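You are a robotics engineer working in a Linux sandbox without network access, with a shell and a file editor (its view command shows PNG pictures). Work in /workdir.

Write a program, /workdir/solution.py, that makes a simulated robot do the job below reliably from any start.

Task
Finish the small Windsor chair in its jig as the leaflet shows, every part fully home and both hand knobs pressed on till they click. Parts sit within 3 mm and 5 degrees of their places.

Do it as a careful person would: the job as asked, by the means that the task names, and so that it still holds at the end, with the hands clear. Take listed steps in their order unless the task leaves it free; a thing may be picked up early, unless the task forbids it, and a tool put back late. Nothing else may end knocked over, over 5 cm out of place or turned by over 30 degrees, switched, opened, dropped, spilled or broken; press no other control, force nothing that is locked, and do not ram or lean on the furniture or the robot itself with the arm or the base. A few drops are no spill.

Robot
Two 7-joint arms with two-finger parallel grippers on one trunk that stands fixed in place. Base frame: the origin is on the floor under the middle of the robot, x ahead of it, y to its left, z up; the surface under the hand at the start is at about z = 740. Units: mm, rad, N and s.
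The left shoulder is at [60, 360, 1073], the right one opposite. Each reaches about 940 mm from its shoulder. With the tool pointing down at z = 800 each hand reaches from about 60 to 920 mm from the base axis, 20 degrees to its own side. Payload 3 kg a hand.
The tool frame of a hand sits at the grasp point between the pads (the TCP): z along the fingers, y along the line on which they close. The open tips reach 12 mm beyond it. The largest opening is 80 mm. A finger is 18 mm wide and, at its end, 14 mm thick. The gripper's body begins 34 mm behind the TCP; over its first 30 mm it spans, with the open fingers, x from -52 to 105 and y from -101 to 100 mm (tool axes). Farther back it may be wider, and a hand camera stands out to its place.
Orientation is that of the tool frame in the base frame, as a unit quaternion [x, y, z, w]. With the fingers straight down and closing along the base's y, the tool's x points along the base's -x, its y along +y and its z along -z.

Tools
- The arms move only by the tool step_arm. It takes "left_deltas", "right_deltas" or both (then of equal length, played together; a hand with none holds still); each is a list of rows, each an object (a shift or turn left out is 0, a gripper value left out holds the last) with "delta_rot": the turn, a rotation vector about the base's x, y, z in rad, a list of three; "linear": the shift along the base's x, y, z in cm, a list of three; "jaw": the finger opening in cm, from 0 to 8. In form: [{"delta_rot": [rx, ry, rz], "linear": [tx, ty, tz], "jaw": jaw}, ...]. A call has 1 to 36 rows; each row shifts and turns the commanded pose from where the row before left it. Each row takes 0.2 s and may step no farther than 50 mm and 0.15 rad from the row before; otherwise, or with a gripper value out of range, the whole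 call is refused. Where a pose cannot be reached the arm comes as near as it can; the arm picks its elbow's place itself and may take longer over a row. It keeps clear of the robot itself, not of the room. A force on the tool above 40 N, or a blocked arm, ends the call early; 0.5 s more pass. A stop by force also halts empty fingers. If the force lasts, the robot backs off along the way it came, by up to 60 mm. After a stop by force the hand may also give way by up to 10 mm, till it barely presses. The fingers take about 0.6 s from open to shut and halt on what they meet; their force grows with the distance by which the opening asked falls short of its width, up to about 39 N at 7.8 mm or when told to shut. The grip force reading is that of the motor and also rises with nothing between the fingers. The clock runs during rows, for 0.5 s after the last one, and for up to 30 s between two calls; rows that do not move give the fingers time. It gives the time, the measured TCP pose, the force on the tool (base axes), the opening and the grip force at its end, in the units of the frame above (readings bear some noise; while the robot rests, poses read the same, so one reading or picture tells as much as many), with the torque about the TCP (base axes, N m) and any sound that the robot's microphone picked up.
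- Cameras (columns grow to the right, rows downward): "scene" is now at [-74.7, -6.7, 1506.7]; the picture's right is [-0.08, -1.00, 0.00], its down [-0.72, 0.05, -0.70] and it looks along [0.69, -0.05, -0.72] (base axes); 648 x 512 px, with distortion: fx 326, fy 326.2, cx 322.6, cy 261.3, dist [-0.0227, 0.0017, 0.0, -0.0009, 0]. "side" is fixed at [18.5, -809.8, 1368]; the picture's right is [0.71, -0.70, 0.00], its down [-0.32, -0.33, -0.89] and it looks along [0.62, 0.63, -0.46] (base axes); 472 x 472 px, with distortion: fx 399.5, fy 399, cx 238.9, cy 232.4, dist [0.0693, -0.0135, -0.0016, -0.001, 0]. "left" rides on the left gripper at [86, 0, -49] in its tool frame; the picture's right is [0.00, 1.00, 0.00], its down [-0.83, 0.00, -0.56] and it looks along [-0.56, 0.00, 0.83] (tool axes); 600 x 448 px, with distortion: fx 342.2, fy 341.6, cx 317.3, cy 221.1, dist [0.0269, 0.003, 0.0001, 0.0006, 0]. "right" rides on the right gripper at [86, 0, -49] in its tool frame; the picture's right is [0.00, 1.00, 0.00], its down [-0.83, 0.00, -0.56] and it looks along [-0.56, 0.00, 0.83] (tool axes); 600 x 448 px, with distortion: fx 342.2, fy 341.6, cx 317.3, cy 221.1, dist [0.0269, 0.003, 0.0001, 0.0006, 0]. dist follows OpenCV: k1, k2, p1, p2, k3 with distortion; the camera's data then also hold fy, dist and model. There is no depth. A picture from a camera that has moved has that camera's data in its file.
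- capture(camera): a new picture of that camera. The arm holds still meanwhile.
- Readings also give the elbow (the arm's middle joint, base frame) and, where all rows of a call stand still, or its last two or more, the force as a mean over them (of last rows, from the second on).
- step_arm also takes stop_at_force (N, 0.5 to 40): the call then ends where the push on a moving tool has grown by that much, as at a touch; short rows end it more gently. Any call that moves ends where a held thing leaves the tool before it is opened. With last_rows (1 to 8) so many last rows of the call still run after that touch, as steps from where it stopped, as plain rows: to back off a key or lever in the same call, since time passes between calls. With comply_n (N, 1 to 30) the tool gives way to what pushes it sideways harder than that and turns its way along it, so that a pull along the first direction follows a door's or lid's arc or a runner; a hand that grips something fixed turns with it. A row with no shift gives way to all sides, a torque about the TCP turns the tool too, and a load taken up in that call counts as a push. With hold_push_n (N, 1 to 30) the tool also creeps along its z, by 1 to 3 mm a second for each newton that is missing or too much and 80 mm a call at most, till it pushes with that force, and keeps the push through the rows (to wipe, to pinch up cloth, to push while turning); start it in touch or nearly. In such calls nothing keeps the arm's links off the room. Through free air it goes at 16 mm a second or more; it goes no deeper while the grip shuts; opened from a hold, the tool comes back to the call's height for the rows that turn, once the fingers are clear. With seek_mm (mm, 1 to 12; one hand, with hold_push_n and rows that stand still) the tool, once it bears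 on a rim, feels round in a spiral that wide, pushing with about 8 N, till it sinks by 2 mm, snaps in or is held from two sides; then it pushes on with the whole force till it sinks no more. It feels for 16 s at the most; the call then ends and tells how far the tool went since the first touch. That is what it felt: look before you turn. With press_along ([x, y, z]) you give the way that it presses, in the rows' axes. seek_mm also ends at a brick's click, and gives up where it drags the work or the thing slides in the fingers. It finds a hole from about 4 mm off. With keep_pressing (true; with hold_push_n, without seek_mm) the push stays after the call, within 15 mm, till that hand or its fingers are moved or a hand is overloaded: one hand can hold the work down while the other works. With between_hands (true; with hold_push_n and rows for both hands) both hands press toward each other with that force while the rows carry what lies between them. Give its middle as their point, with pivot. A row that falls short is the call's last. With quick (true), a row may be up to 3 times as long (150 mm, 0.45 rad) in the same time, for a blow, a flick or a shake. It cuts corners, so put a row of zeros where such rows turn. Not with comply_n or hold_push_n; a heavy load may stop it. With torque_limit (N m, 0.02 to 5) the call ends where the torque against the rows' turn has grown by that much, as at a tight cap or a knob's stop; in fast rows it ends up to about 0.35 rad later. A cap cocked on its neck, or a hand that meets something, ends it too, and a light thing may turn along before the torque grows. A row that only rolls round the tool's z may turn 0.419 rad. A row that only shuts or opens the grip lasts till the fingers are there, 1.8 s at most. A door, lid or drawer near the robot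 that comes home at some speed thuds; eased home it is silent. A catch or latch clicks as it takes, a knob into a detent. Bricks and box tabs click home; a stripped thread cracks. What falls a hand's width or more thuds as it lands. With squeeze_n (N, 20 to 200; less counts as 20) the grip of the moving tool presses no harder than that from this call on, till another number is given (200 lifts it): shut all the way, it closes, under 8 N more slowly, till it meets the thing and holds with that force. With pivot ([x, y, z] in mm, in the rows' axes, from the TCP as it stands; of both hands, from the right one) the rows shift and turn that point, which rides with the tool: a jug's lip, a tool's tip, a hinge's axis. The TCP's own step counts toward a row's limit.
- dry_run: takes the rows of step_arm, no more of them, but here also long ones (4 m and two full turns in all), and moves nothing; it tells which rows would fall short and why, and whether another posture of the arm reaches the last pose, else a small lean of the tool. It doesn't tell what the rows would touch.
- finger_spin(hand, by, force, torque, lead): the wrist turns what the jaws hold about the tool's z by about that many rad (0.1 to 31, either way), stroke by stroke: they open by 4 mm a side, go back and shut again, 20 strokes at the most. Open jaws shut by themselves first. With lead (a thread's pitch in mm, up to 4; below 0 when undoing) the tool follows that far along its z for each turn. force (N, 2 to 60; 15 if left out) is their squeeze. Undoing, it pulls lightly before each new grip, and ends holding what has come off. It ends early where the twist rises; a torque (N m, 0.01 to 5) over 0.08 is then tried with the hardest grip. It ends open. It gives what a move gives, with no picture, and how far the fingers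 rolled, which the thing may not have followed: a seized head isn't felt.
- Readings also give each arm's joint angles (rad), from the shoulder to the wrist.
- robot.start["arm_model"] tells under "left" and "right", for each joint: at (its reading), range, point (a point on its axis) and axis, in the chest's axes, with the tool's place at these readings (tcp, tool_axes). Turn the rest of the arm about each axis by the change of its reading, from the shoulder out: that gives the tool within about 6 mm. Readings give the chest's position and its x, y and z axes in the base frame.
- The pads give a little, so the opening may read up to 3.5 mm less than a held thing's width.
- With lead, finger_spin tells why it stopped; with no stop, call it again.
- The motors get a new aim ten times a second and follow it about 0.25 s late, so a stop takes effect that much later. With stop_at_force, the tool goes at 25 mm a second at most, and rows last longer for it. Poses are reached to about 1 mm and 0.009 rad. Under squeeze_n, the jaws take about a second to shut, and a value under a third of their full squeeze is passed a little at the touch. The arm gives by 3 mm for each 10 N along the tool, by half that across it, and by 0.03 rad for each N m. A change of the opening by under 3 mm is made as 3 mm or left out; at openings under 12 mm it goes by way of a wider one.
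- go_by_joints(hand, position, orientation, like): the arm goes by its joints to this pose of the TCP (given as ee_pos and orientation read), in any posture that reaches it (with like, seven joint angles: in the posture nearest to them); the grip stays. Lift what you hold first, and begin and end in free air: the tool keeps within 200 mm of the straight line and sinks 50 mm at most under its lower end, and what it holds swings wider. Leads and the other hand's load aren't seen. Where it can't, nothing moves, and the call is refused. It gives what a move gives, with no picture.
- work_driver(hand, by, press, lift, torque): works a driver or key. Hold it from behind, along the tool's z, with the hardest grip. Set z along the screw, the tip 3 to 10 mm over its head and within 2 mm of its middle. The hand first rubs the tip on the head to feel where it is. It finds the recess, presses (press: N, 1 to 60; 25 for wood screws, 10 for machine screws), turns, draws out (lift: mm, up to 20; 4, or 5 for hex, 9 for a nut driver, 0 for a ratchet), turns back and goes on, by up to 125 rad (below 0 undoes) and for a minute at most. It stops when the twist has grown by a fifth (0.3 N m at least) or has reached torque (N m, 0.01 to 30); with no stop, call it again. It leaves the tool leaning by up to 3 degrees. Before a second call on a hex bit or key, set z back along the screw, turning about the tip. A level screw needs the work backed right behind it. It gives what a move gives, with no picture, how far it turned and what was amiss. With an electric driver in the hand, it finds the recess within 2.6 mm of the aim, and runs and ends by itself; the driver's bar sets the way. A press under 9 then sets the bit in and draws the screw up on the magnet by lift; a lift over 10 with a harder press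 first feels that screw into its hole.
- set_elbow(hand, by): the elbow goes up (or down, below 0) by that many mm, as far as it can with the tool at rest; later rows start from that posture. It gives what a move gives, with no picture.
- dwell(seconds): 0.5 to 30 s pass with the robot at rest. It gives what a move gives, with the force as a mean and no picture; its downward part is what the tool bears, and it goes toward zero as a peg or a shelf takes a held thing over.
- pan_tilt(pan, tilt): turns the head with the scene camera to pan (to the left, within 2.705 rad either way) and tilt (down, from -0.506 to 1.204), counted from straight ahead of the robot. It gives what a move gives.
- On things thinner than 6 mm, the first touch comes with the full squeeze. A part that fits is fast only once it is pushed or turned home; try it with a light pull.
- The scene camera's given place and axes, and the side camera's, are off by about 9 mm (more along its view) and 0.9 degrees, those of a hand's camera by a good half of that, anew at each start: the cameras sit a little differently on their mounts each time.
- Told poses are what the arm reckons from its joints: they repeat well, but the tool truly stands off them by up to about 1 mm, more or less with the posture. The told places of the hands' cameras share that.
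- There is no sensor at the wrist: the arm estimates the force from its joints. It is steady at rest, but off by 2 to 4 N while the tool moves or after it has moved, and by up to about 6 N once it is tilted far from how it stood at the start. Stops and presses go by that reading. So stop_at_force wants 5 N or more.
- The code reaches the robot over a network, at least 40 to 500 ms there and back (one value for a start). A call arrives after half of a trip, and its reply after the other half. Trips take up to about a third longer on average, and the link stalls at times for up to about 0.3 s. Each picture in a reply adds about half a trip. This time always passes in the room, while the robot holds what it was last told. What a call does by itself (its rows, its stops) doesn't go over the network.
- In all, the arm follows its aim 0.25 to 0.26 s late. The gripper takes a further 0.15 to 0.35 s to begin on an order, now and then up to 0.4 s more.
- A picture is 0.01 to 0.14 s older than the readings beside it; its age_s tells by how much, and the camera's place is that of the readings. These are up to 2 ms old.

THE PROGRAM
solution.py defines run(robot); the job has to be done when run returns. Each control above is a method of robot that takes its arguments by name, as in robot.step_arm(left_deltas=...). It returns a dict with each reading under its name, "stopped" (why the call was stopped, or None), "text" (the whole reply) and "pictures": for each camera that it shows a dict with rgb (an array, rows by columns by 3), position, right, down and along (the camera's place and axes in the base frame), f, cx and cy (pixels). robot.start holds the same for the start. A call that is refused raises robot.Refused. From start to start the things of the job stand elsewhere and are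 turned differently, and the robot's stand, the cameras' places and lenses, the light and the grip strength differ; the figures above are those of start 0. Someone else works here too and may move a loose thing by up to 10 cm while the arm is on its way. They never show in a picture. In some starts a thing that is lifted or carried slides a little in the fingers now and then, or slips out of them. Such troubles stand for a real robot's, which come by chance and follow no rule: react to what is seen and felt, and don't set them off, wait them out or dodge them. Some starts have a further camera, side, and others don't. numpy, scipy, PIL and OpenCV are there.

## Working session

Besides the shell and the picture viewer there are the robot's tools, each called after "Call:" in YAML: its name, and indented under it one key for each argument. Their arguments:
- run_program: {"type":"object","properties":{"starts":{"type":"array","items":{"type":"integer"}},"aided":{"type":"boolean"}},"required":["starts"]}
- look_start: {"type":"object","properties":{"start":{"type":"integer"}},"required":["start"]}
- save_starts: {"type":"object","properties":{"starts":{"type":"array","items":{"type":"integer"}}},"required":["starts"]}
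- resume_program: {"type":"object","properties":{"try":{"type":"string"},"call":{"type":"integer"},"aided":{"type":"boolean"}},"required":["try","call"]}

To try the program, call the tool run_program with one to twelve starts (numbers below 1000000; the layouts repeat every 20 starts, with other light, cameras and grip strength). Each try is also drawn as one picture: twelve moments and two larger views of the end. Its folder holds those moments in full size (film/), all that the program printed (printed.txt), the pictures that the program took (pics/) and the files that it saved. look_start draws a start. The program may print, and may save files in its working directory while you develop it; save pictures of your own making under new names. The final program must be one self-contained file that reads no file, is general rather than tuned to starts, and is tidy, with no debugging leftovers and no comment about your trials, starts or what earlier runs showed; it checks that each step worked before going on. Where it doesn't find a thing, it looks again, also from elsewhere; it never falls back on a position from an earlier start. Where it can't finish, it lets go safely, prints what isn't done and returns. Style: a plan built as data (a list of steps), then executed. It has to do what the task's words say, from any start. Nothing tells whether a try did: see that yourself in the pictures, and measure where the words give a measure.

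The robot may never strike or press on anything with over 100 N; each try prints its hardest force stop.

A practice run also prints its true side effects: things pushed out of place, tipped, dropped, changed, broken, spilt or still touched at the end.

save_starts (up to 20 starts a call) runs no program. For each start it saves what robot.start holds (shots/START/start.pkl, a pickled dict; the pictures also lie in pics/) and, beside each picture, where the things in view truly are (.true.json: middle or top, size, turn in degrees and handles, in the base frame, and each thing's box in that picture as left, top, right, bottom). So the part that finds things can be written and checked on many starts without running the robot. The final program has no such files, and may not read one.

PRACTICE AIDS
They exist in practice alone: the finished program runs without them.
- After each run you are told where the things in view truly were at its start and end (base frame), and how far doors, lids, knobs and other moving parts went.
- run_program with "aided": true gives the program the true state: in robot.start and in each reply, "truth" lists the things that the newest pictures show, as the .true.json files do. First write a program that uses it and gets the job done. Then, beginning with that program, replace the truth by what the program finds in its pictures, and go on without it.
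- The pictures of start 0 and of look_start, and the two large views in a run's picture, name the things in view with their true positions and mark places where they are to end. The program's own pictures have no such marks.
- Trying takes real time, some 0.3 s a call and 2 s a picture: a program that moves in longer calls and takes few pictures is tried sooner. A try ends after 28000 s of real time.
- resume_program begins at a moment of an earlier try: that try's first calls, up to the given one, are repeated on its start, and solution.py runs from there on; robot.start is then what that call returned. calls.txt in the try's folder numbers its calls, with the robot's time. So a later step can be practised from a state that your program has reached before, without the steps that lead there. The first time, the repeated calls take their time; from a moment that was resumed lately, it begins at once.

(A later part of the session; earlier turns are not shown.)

Call:
run_program:
  starts: [0,1,2,3,4,5,6,7,8,9]

```text
start 0: the program ran to its end; ended at 87 s after 57 calls; force stops 0; side effects: none; picture: runs/011_start0/film.png
truly, at the start (base frame, mm): long spindle middle [726.0, 285.0, 835.0], turned -64.0 degrees; long spindle middle [746.0, 244.0, 835.0], turned -64.0 degrees; long spindle middle [766.0, 204.0, 835.0], turned -64.0 degrees; long spindle middle [787.0, 164.0, 835.0], turned -64.0 degrees; long spindle middle [807.0, 123.0, 835.0], turned -64.0 degrees; short spindle middle [687.0, 240.0, 789.0], turned -64.0 degrees; short spindle middle [707.0, 200.0, 789.0], turned -64.0 degrees; short spindle middle [727.0, 159.0, 789.0], turned -64.0 degrees; short spindle middle [747.0, 119.0, 789.0], turned -64.0 degrees; arm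 post middle [648.0, 195.0, 793.0], turned -64.0 degrees; arm post middle [688.0, 115.0, 793.0], turned -64.0 degrees; bent arm rail middle [688.0, -339.0, 753.0], turned -11.0 degrees; curved crest rail middle [453.0, -155.0, 755.0], turned -80.0 degrees; walnut leg wedge middle [521.0, 166.0, 759.0], turned -122.0 degrees; walnut leg wedge middle [500.0, 132.0, 759.0], turned -122.0 degrees; walnut leg wedge middle [479.0, 98.0, 759.0], turned -122.0 degrees
truly, at the end (base frame, mm): long spindle middle [726.0, 285.0, 835.0], turned -64.0 degrees; long spindle middle [746.0, 244.0, 835.0], turned -64.0 degrees; long spindle middle [766.0, 204.0, 835.0], turned -64.0 degrees; long spindle middle [787.0, 164.0, 835.0], turned -64.0 degrees; long spindle middle [807.0, 123.0, 835.0], turned -64.0 degrees; short spindle middle [687.0, 240.0, 789.0], turned -64.0 degrees; short spindle middle [707.0, 200.0, 789.0], turned -64.0 degrees; short spindle middle [727.0, 159.0, 789.0], turned -64.0 degrees; short spindle middle [747.0, 119.0, 789.0], turned -64.0 degrees; arm post middle [648.0, 195.0, 793.0], turned -64.0 degrees; arm post middle [688.0, 115.0, 793.0], turned -64.0 degrees; bent arm rail middle [688.0, -339.0, 753.0], turned -11.0 degrees; curved crest rail middle [453.0, -155.0, 755.0], turned -80.0 degrees; walnut leg wedge middle [521.0, 166.0, 759.0], turned -122.0 degrees; walnut leg wedge middle [500.0, 132.0, 759.0], turned -122.0 degrees; walnut leg wedge middle [479.0, 98.0, 759.0], turned -122.0 degrees

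start 1: the program ran to its end; ended at 77 s after 57 calls; force stops 0; side effects: none; picture: runs/011_start1/film.png
truly, at the start (base frame, mm): long spindle middle [665.0, 350.0, 835.0], turned -89.0 degrees; long spindle middle [666.0, 305.0, 835.0], turned -89.0 degrees; long spindle middle [666.0, 260.0, 835.0], turned -89.0 degrees; long spindle middle [667.0, 215.0, 835.0], turned -89.0 degrees; long spindle middle [667.0, 170.0, 835.0], turned -89.0 degrees; short spindle middle [610.0, 327.0, 789.0], turned -89.0 degrees; short spindle middle [611.0, 282.0, 789.0], turned -89.0 degrees; short spindle middle [612.0, 237.0, 789.0], turned -89.0 degrees; short spindle middle [612.0, 192.0, 789.0], turned -89.0 degrees; arm post middle [556.0, 304.0, 793.0], turned -89.0 degrees; arm post middle [557.0, 214.0, 793.0], turned -89.0 degrees; bent arm rail middle [585.0, -377.0, 752.0], turned 79.0 degrees; curved crest rail middle [390.0, -434.0, 755.0], turned 19.0 degrees; walnut hand knob middle [384.0, -295.0, 748.0], turned 27.0 degrees; walnut hand knob middle [361.0, 37.0, 748.0], turned -110.0 degrees; small windsor chair middle [531.0, -50.0, 808.0], turned -90.0 degrees
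truly, at the end (base frame, mm): long spindle middle [665.0, 350.0, 835.0], turned -89.0 degrees; long spindle middle [666.0, 305.0, 835.0], turned -89.0 degrees; long spindle middle [666.0, 260.0, 835.0], turned -89.0 degrees; long spindle middle [667.0, 215.0, 835.0], turned -89.0 degrees; long spindle middle [667.0, 170.0, 835.0], turned -89.0 degrees; short spindle middle [610.0, 327.0, 789.0], turned -89.0 degrees; short spindle middle [611.0, 282.0, 789.0], turned -89.0 degrees; short spindle middle [612.0, 237.0, 789.0], turned -89.0 degrees; short spindle middle [612.0, 192.0, 789.0], turned -89.0 degrees; arm post middle [556.0, 304.0, 793.0], turned -89.0 degrees; arm post middle [557.0, 214.0, 793.0], turned -89.0 degrees; bent arm rail middle [585.0, -377.0, 752.0], turned 79.0 degrees; curved crest rail middle [390.0, -434.0, 755.0], turned 19.0 degrees; walnut leg wedge middle [419.0, 330.0, 759.0], turned -118.0 degrees; walnut leg wedge middle [401.0, 295.0, 759.0], turned -118.0 degrees; walnut leg wedge middle [382.0, 260.0, 759.0], turned -118.0 degrees

start 2: the program ran to its end; ended at 72 s after 57 calls; force stops 0; side effects: none; picture: runs/011_start2/film.png
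truly, at the start (base frame, mm): long spindle middle [618.0, 315.0, 835.0], turned -78.0 degrees; long spindle middle [627.0, 271.0, 835.0], turned -78.0 degrees; long spindle middle [636.0, 227.0, 835.0], turned -78.0 degrees; long spindle middle [645.0, 183.0, 835.0], turned -78.0 degrees; long spindle middle [654.0, 139.0, 835.0], turned -78.0 degrees; short spindle middle [569.0, 282.0, 789.0], turned -78.0 degrees; short spindle middle [578.0, 238.0, 789.0], turned -78.0 degrees; short spindle middle [587.0, 194.0, 789.0], turned -78.0 degrees; short spindle middle [596.0, 150.0, 789.0], turned -78.0 degrees; arm post middle [519.0, 249.0, 793.0], turned -78.0 degrees; arm post middle [538.0, 161.0, 793.0], turned -78.0 degrees; bent arm rail middle [645.0, -367.0, 758.0], turned -88.0 degrees; curved crest rail middle [462.0, -278.0, 755.0], turned 37.0 degrees; walnut leg wedge middle [424.0, 174.0, 759.0], turned -103.0 degrees; walnut leg wedge middle [416.0, 135.0, 759.0], turned -103.0 degrees; walnut leg wedge middle [407.0, 96.0, 759.0], turned -103.0 degrees
truly, at the end (base frame, mm): long spindle middle [618.0, 315.0, 835.0], turned -78.0 degrees; long spindle middle [627.0, 271.0, 835.0], turned -78.0 degrees; long spindle middle [636.0, 227.0, 835.0], turned -78.0 degrees; long spindle middle [645.0, 183.0, 835.0], turned -78.0 degrees; long spindle middle [654.0, 139.0, 835.0], turned -78.0 degrees; short spindle middle [569.0, 282.0, 789.0], turned -78.0 degrees; short spindle middle [578.0, 238.0, 789.0], turned -78.0 degrees; short spindle middle [587.0, 194.0, 789.0], turned -78.0 degrees; short spindle middle [596.0, 150.0, 789.0], turned -78.0 degrees; arm post middle [519.0, 249.0, 793.0], turned -78.0 degrees; arm post middle [538.0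, 161.0, 793.0], turned -78.0 degrees; bent arm rail middle [645.0, -367.0, 758.0], turned -88.0 degrees; curved crest rail middle [462.0, -278.0, 755.0], turned 37.0 degrees; walnut leg wedge middle [424.0, 174.0, 759.0], turned -103.0 degrees; walnut leg wedge middle [416.0, 135.0, 759.0], turned -103.0 degrees; walnut leg wedge middle [407.0, 96.0, 759.0], turned -103.0 degrees

start 3: the program ran to its end; ended at 79 s after 57 calls; force stops 0; side effects: none; picture: runs/011_start3/film.png
truly, at the start (base frame, mm): long spindle middle [631.0, 404.0, 835.0], turned -104.0 degrees; long spindle middle [621.0, 360.0, 835.0], turned -104.0 degrees; long spindle middle [610.0, 316.0, 835.0], turned -104.0 degrees; long spindle middle [600.0, 272.0, 835.0], turned -104.0 degrees; long spindle middle [589.0, 229.0, 835.0], turned -104.0 degrees; short spindle middle [573.0, 395.0, 789.0], turned -104.0 degrees; short spindle middle [562.0, 351.0, 789.0], turned -104.0 degrees; short spindle middle [551.0, 307.0, 789.0], turned -104.0 degrees; short spindle middle [541.0, 264.0, 789.0], turned -104.0 degrees; arm post middle [514.0, 386.0, 793.0], turned -104.0 degrees; arm post middle [493.0, 298.0, 793.0], turned -104.0 degrees; bent arm rail middle [580.0, -308.0, 749.0], turned 1.0 degrees; curved crest rail middle [388.0, -166.0, 755.0], turned -97.0 degrees; walnut leg wedge middle [355.0, 427.0, 759.0], turned -76.0 degrees; walnut leg wedge middle [365.0, 389.0, 759.0], turned -76.0 degrees; walnut leg wedge middle [374.0, 350.0, 759.0], turned -76.0 degrees
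truly, at the end (base frame, mm): long spindle middle [631.0, 404.0, 835.0], turned -104.0 degrees; long spindle middle [621.0, 360.0, 835.0], turned -104.0 degrees; long spindle middle [610.0, 316.0, 835.0], turned -104.0 degrees; long spindle middle [600.0, 272.0, 835.0], turned -104.0 degrees; long spindle middle [589.0, 229.0, 835.0], turned -104.0 degrees; short spindle middle [573.0, 395.0, 789.0], turned -104.0 degrees; short spindle middle [562.0, 351.0, 789.0], turned -104.0 degrees; short spindle middle [551.0, 307.0, 789.0], turned -104.0 degrees; short spindle middle [541.0, 264.0, 789.0], turned -104.0 degrees; arm post middle [514.0, 386.0, 793.0], turned -104.0 degrees; arm post middle [493.0, 298.0, 793.0], turned -104.0 degrees; bent arm rail middle [580.0, -308.0, 749.0], turned 1.0 degrees; curved crest rail middle [388.0, -166.0, 755.0], turned -97.0 degrees; walnut leg wedge middle [355.0, 427.0, 759.0], turned -76.0 degrees; walnut leg wedge middle [365.0, 389.0, 759.0], turned -76.0 degrees; walnut leg wedge middle [374.0, 350.0, 759.0], turned -76.0 degrees

start 4: the program ran to its end; ended at 81 s after 57 calls; force stops 0; side effects: none; picture: runs/011_start4/film.png
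truly, at the start (base frame, mm): long spindle middle [750.0, 253.0, 835.0], turned -88.0 degrees; long spindle middle [751.0, 208.0, 835.0], turned -88.0 degrees; long spindle middle [753.0, 163.0, 835.0], turned -88.0 degrees; long spindle middle [754.0, 118.0, 835.0], turned -88.0 degrees; long spindle middle [755.0, 73.0, 835.0], turned -88.0 degrees; short spindle middle [696.0, 229.0, 789.0], turned -88.0 degrees; short spindle middle [697.0, 184.0, 789.0], turned -88.0 degrees; short spindle middle [698.0, 139.0, 789.0], turned -88.0 degrees; short spindle middle [700.0, 94.0, 789.0], turned -88.0 degrees; arm post middle [641.0, 205.0, 793.0], turned -88.0 degrees; arm post middle [644.0, 115.0, 793.0], turned -88.0 degrees; bent arm rail middle [749.0, -403.0, 749.0], turned 92.0 degrees; curved crest rail middle [522.0, -421.0, 755.0], turned 30.0 degrees; walnut leg wedge middle [539.0, 115.0, 759.0], turned -102.0 degrees; walnut leg wedge middle [531.0, 76.0, 759.0], turned -102.0 degrees; walnut leg wedge middle [523.0, 37.0, 759.0], turned -102.0 degrees
truly, at the end (base frame, mm): long spindle middle [750.0, 253.0, 835.0], turned -88.0 degrees; long spindle middle [751.0, 208.0, 835.0], turned -88.0 degrees; long spindle middle [753.0, 163.0, 835.0], turned -88.0 degrees; long spindle middle [754.0, 118.0, 835.0], turned -88.0 degrees; long spindle middle [755.0, 73.0, 835.0], turned -88.0 degrees; short spindle middle [696.0, 229.0, 789.0], turned -88.0 degrees; short spindle middle [697.0, 184.0, 789.0], turned -88.0 degrees; short spindle middle [698.0, 139.0, 789.0], turned -88.0 degrees; short spindle middle [700.0, 94.0, 789.0], turned -88.0 degrees; arm post middle [641.0, 205.0, 793.0], turned -88.0 degrees; arm post middle [644.0, 115.0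, 793.0], turned -88.0 degrees; bent arm rail middle [749.0, -403.0, 749.0], turned 92.0 degrees; curved crest rail middle [522.0, -421.0, 755.0], turned 30.0 degrees; walnut leg wedge middle [539.0, 115.0, 759.0], turned -102.0 degrees; walnut leg wedge middle [531.0, 76.0, 759.0], turned -102.0 degrees; walnut leg wedge middle [523.0, 37.0, 759.0], turned -102.0 degrees

start 5: the program ran to its end; ended at 80 s after 57 calls; force stops 0; side effects: none; picture: runs/011_start5/film.png
truly, at the start (base frame, mm): long spindle middle [638.0, 184.0, 835.0], turned -112.0 degrees; long spindle middle [621.0, 142.0, 835.0], turned -112.0 degrees; long spindle middle [605.0, 101.0, 835.0], turned -112.0 degrees; long spindle middle [588.0, 59.0, 835.0], turned -112.0 degrees; long spindle middle [571.0, 17.0, 835.0], turned -112.0 degrees; short spindle middle [579.0, 184.0, 789.0], turned -112.0 degrees; short spindle middle [562.0, 142.0, 789.0], turned -112.0 degrees; short spindle middle [545.0, 100.0, 789.0], turned -112.0 degrees; short spindle middle [528.0, 58.0, 789.0], turned -112.0 degrees; arm post middle [519.0, 183.0, 793.0], turned -112.0 degrees; arm post middle [486.0, 100.0, 793.0], turned -112.0 degrees; bent arm rail middle [547.0, -473.0, 754.0], turned -90.0 degrees; curved crest rail middle [386.0, -453.0, 755.0], turned -114.0 degrees; walnut leg wedge middle [336.0, 229.0, 759.0], turned -80.0 degrees; walnut leg wedge middle [343.0, 190.0, 759.0], turned -80.0 degrees; walnut leg wedge middle [350.0, 150.0, 759.0], turned -80.0 degrees
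truly, at the end (base frame, mm): long spindle middle [638.0, 184.0, 835.0], turned -112.0 degrees; long spindle middle [621.0, 142.0, 835.0], turned -112.0 degrees; long spindle middle [605.0, 101.0, 835.0], turned -112.0 degrees; long spindle middle [588.0, 59.0, 835.0], turned -112.0 degrees; long spindle middle [571.0, 17.0, 835.0], turned -112.0 degrees; short spindle middle [579.0, 184.0, 789.0], turned -112.0 degrees; short spindle middle [562.0, 142.0, 789.0], turned -112.0 degrees; short spindle middle [545.0, 100.0, 789.0], turned -112.0 degrees; short spindle middle [528.0, 58.0, 789.0], turned -112.0 degrees; arm post middle [519.0, 183.0, 793.0], turned -112.0 degrees; arm post middle [486.0, 100.0, 793.0], turned -112.0 degrees; bent arm rail middle [547.0, -473.0, 754.0], turned -90.0 degrees; curved crest rail middle [386.0, -453.0, 755.0], turned -114.0 degrees; walnut leg wedge middle [336.0, 229.0, 759.0], turned -80.0 degrees; walnut leg wedge middle [343.0, 190.0, 759.0], turned -80.0 degrees; walnut leg wedge middle [350.0, 150.0, 759.0], turned -80.0 degrees

start 6: the program ran to its end; ended at 73 s after 57 calls; force stops 0; side effects: none; picture: runs/011_start6/film.png
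truly, at the start (base frame, mm): long spindle middle [807.0, 186.0, 835.0], turned -115.0 degrees; long spindle middle [789.0, 145.0, 835.0], turned -115.0 degrees; long spindle middle [770.0, 104.0, 835.0], turned -115.0 degrees; long spindle middle [751.0, 63.0, 835.0], turned -115.0 degrees; long spindle middle [732.0, 23.0, 835.0], turned -115.0 degrees; short spindle middle [748.0, 189.0, 789.0], turned -115.0 degrees; short spindle middle [729.0, 148.0, 789.0], turned -115.0 degrees; short spindle middle [710.0, 107.0, 789.0], turned -115.0 degrees; short spindle middle [692.0, 66.0, 789.0], turned -115.0 degrees; arm post middle [689.0, 191.0, 793.0], turned -115.0 degrees; arm post middle [651.0, 110.0, 793.0], turned -115.0 degrees; bent arm rail middle [764.0, -442.0, 751.0], turned 7.0 degrees; curved crest rail middle [551.0, -445.0, 755.0], turned -79.0 degrees; walnut leg wedge middle [532.0, 200.0, 759.0], turned -100.0 degrees; walnut leg wedge middle [526.0, 160.0, 759.0], turned -100.0 degrees; walnut leg wedge middle [519.0, 121.0, 759.0], turned -100.0 degrees
truly, at the end (base frame, mm): long spindle middle [807.0, 186.0, 835.0], turned -115.0 degrees; long spindle middle [789.0, 145.0, 835.0], turned -115.0 degrees; long spindle middle [770.0, 104.0, 835.0], turned -115.0 degrees; long spindle middle [751.0, 63.0, 835.0], turned -115.0 degrees; long spindle middle [732.0, 23.0, 835.0], turned -115.0 degrees; short spindle middle [748.0, 189.0, 789.0], turned -115.0 degrees; short spindle middle [729.0, 148.0, 789.0], turned -115.0 degrees; short spindle middle [710.0, 107.0, 789.0], turned -115.0 degrees; short spindle middle [692.0, 66.0, 789.0], turned -115.0 degrees; arm post middle [689.0, 191.0, 793.0], turned -115.0 degrees; arm post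 middle [651.0, 110.0, 793.0], turned -115.0 degrees; bent arm rail middle [764.0, -442.0, 751.0], turned 7.0 degrees; curved crest rail middle [551.0, -445.0, 755.0], turned -79.0 degrees; walnut leg wedge middle [532.0, 200.0, 759.0], turned -100.0 degrees; walnut leg wedge middle [526.0, 160.0, 759.0], turned -100.0 degrees; walnut leg wedge middle [519.0, 121.0, 759.0], turned -100.0 degrees

start 7: the program ran to its end; ended at 92 s after 57 calls; force stops 0; side effects: none; picture: runs/011_start7/film.png
truly, at the start (base frame, mm): long spindle middle [715.0, 430.0, 835.0], turned -66.0 degrees; long spindle middle [734.0, 389.0, 835.0], turned -66.0 degrees; long spindle middle [752.0, 348.0, 835.0], turned -66.0 degrees; long spindle middle [771.0, 307.0, 835.0], turned -66.0 degrees; long spindle middle [789.0, 266.0, 835.0], turned -66.0 degrees; short spindle middle [674.0, 387.0, 789.0], turned -66.0 degrees; short spindle middle [693.0, 346.0, 789.0], turned -66.0 degrees; short spindle middle [712.0, 305.0, 789.0], turned -66.0 degrees; short spindle middle [730.0, 264.0, 789.0], turned -66.0 degrees; arm post middle [634.0, 344.0, 793.0], turned -66.0 degrees; arm post middle [671.0, 262.0, 793.0], turned -66.0 degrees; bent arm rail middle [604.0, -256.0, 758.0], turned -83.0 degrees; curved crest rail middle [441.0, -39.0, 755.0], turned 127.0 degrees; walnut leg wedge middle [499.0, 359.0, 759.0], turned -109.0 degrees; walnut leg wedge middle [486.0, 322.0, 759.0], turned -109.0 degrees; walnut leg wedge middle [473.0, 284.0, 759.0], turned -109.0 degrees
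truly, at the end (base frame, mm): long spindle middle [715.0, 430.0, 835.0], turned -66.0 degrees; long spindle middle [734.0, 389.0, 835.0], turned -66.0 degrees; long spindle middle [752.0, 348.0, 835.0], turned -66.0 degrees; long spindle middle [771.0, 307.0, 835.0], turned -66.0 degrees; long spindle middle [789.0, 266.0, 835.0], turned -66.0 degrees; short spindle middle [674.0, 387.0, 789.0], turned -66.0 degrees; short spindle middle [693.0, 346.0, 789.0], turned -66.0 degrees; short spindle middle [712.0, 305.0, 789.0], turned -66.0 degrees; short spindle middle [730.0, 264.0, 789.0], turned -66.0 degrees; arm post middle [634.0, 344.0, 793.0], turned -66.0 degrees; arm post middle [671.0, 262.0, 793.0], turned -66.0 degrees; bent arm rail middle [604.0, -256.0, 758.0], turned -83.0 degrees; curved crest rail middle [441.0, -39.0, 755.0], turned 127.0 degrees; walnut leg wedge middle [499.0, 359.0, 759.0], turned -109.0 degrees; walnut leg wedge middle [486.0, 322.0, 759.0], turned -109.0 degrees; walnut leg wedge middle [473.0, 284.0, 759.0], turned -109.0 degrees

start 8: the program ran to its end; ended at 82 s after 57 calls; force stops 0; side effects: none; picture: runs/011_start8/film.png
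truly, at the start (base frame, mm): long spindle middle [558.0, 395.0, 835.0], turned -83.0 degrees; long spindle middle [564.0, 351.0, 835.0], turned -83.0 degrees; long spindle middle [570.0, 306.0, 835.0], turned -83.0 degrees; long spindle middle [576.0, 261.0, 835.0], turned -83.0 degrees; long spindle middle [582.0, 217.0, 835.0], turned -83.0 degrees; short spindle middle [507.0, 366.0, 789.0], turned -83.0 degrees; short spindle middle [513.0, 321.0, 789.0], turned -83.0 degrees; short spindle middle [518.0, 277.0, 789.0], turned -83.0 degrees; short spindle middle [524.0, 232.0, 789.0], turned -83.0 degrees; arm post middle [455.0, 336.0, 793.0], turned -83.0 degrees; arm post middle [467.0, 247.0, 793.0], turned -83.0 degrees; bent arm rail middle [613.0, -265.0, 749.0], turned 95.0 degrees; curved crest rail middle [391.0, -397.0, 755.0], turned 3.0 degrees; walnut leg wedge middle [352.0, 324.0, 759.0], turned -93.0 degrees; walnut leg wedge middle [350.0, 284.0, 759.0], turned -93.0 degrees; walnut leg wedge middle [347.0, 244.0, 759.0], turned -93.0 degrees
truly, at the end (base frame, mm): long spindle middle [558.0, 395.0, 835.0], turned -83.0 degrees; long spindle middle [564.0, 351.0, 835.0], turned -83.0 degrees; long spindle middle [570.0, 306.0, 835.0], turned -83.0 degrees; long spindle middle [576.0, 261.0, 835.0], turned -83.0 degrees; long spindle middle [582.0, 217.0, 835.0], turned -83.0 degrees; short spindle middle [507.0, 366.0, 789.0], turned -83.0 degrees; short spindle middle [513.0, 321.0, 789.0], turned -83.0 degrees; short spindle middle [518.0, 277.0, 789.0], turned -83.0 degrees; short spindle middle [524.0, 232.0, 789.0], turned -83.0 degrees; arm post middle [455.0, 336.0, 793.0], turned -83.0 degrees; arm post middle [467.0, 247.0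, 793.0], turned -83.0 degrees; bent arm rail middle [613.0, -265.0, 749.0], turned 95.0 degrees; curved crest rail middle [391.0, -397.0, 755.0], turned 3.0 degrees; walnut leg wedge middle [352.0, 324.0, 759.0], turned -93.0 degrees; walnut leg wedge middle [350.0, 284.0, 759.0], turned -93.0 degrees; walnut leg wedge middle [347.0, 244.0, 759.0], turned -93.0 degrees

start 9: the program ran to its end; ended at 76 s after 57 calls; force stops 0; side effects: none; picture: runs/011_start9/film.png
truly, at the start (base frame, mm): long spindle middle [640.0, 347.0, 835.0], turned -88.0 degrees; long spindle middle [641.0, 302.0, 835.0], turned -88.0 degrees; long spindle middle [643.0, 257.0, 835.0], turned -88.0 degrees; long spindle middle [644.0, 212.0, 835.0], turned -88.0 degrees; long spindle middle [645.0, 167.0, 835.0], turned -88.0 degrees; short spindle middle [586.0, 323.0, 789.0], turned -88.0 degrees; short spindle middle [587.0, 278.0, 789.0], turned -88.0 degrees; short spindle middle [588.0, 233.0, 789.0], turned -88.0 degrees; short spindle middle [589.0, 188.0, 789.0], turned -88.0 degrees; arm post middle [531.0, 299.0, 793.0], turned -88.0 degrees; arm post middle [534.0, 209.0, 793.0], turned -88.0 degrees; bent arm rail middle [646.0, -298.0, 758.0], turned -86.0 degrees; curved crest rail middle [484.0, -372.0, 755.0], turned -93.0 degrees; walnut leg wedge middle [449.0, 308.0, 759.0], turned -106.0 degrees; walnut leg wedge middle [438.0, 269.0, 759.0], turned -106.0 degrees; walnut leg wedge middle [427.0, 231.0, 759.0], turned -106.0 degrees
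truly, at the end (base frame, mm): long spindle middle [640.0, 347.0, 835.0], turned -88.0 degrees; long spindle middle [641.0, 302.0, 835.0], turned -88.0 degrees; long spindle middle [643.0, 257.0, 835.0], turned -88.0 degrees; long spindle middle [644.0, 212.0, 835.0], turned -88.0 degrees; long spindle middle [645.0, 167.0, 835.0], turned -88.0 degrees; short spindle middle [586.0, 323.0, 789.0], turned -88.0 degrees; short spindle middle [587.0, 278.0, 789.0], turned -88.0 degrees; short spindle middle [588.0, 233.0, 789.0], turned -88.0 degrees; short spindle middle [589.0, 188.0, 789.0], turned -88.0 degrees; arm post middle [531.0, 299.0, 793.0], turned -88.0 degrees; arm post middle [534.0, 209.0, 793.0], turned -88.0 degrees; bent arm rail middle [646.0, -298.0, 758.0], turned -86.0 degrees; curved crest rail middle [484.0, -372.0, 755.0], turned -93.0 degrees; walnut leg wedge middle [449.0, 308.0, 759.0], turned -106.0 degrees; walnut leg wedge middle [438.0, 269.0, 759.0], turned -106.0 degrees; walnut leg wedge middle [427.0, 231.0, 759.0], turned -106.0 degrees
```

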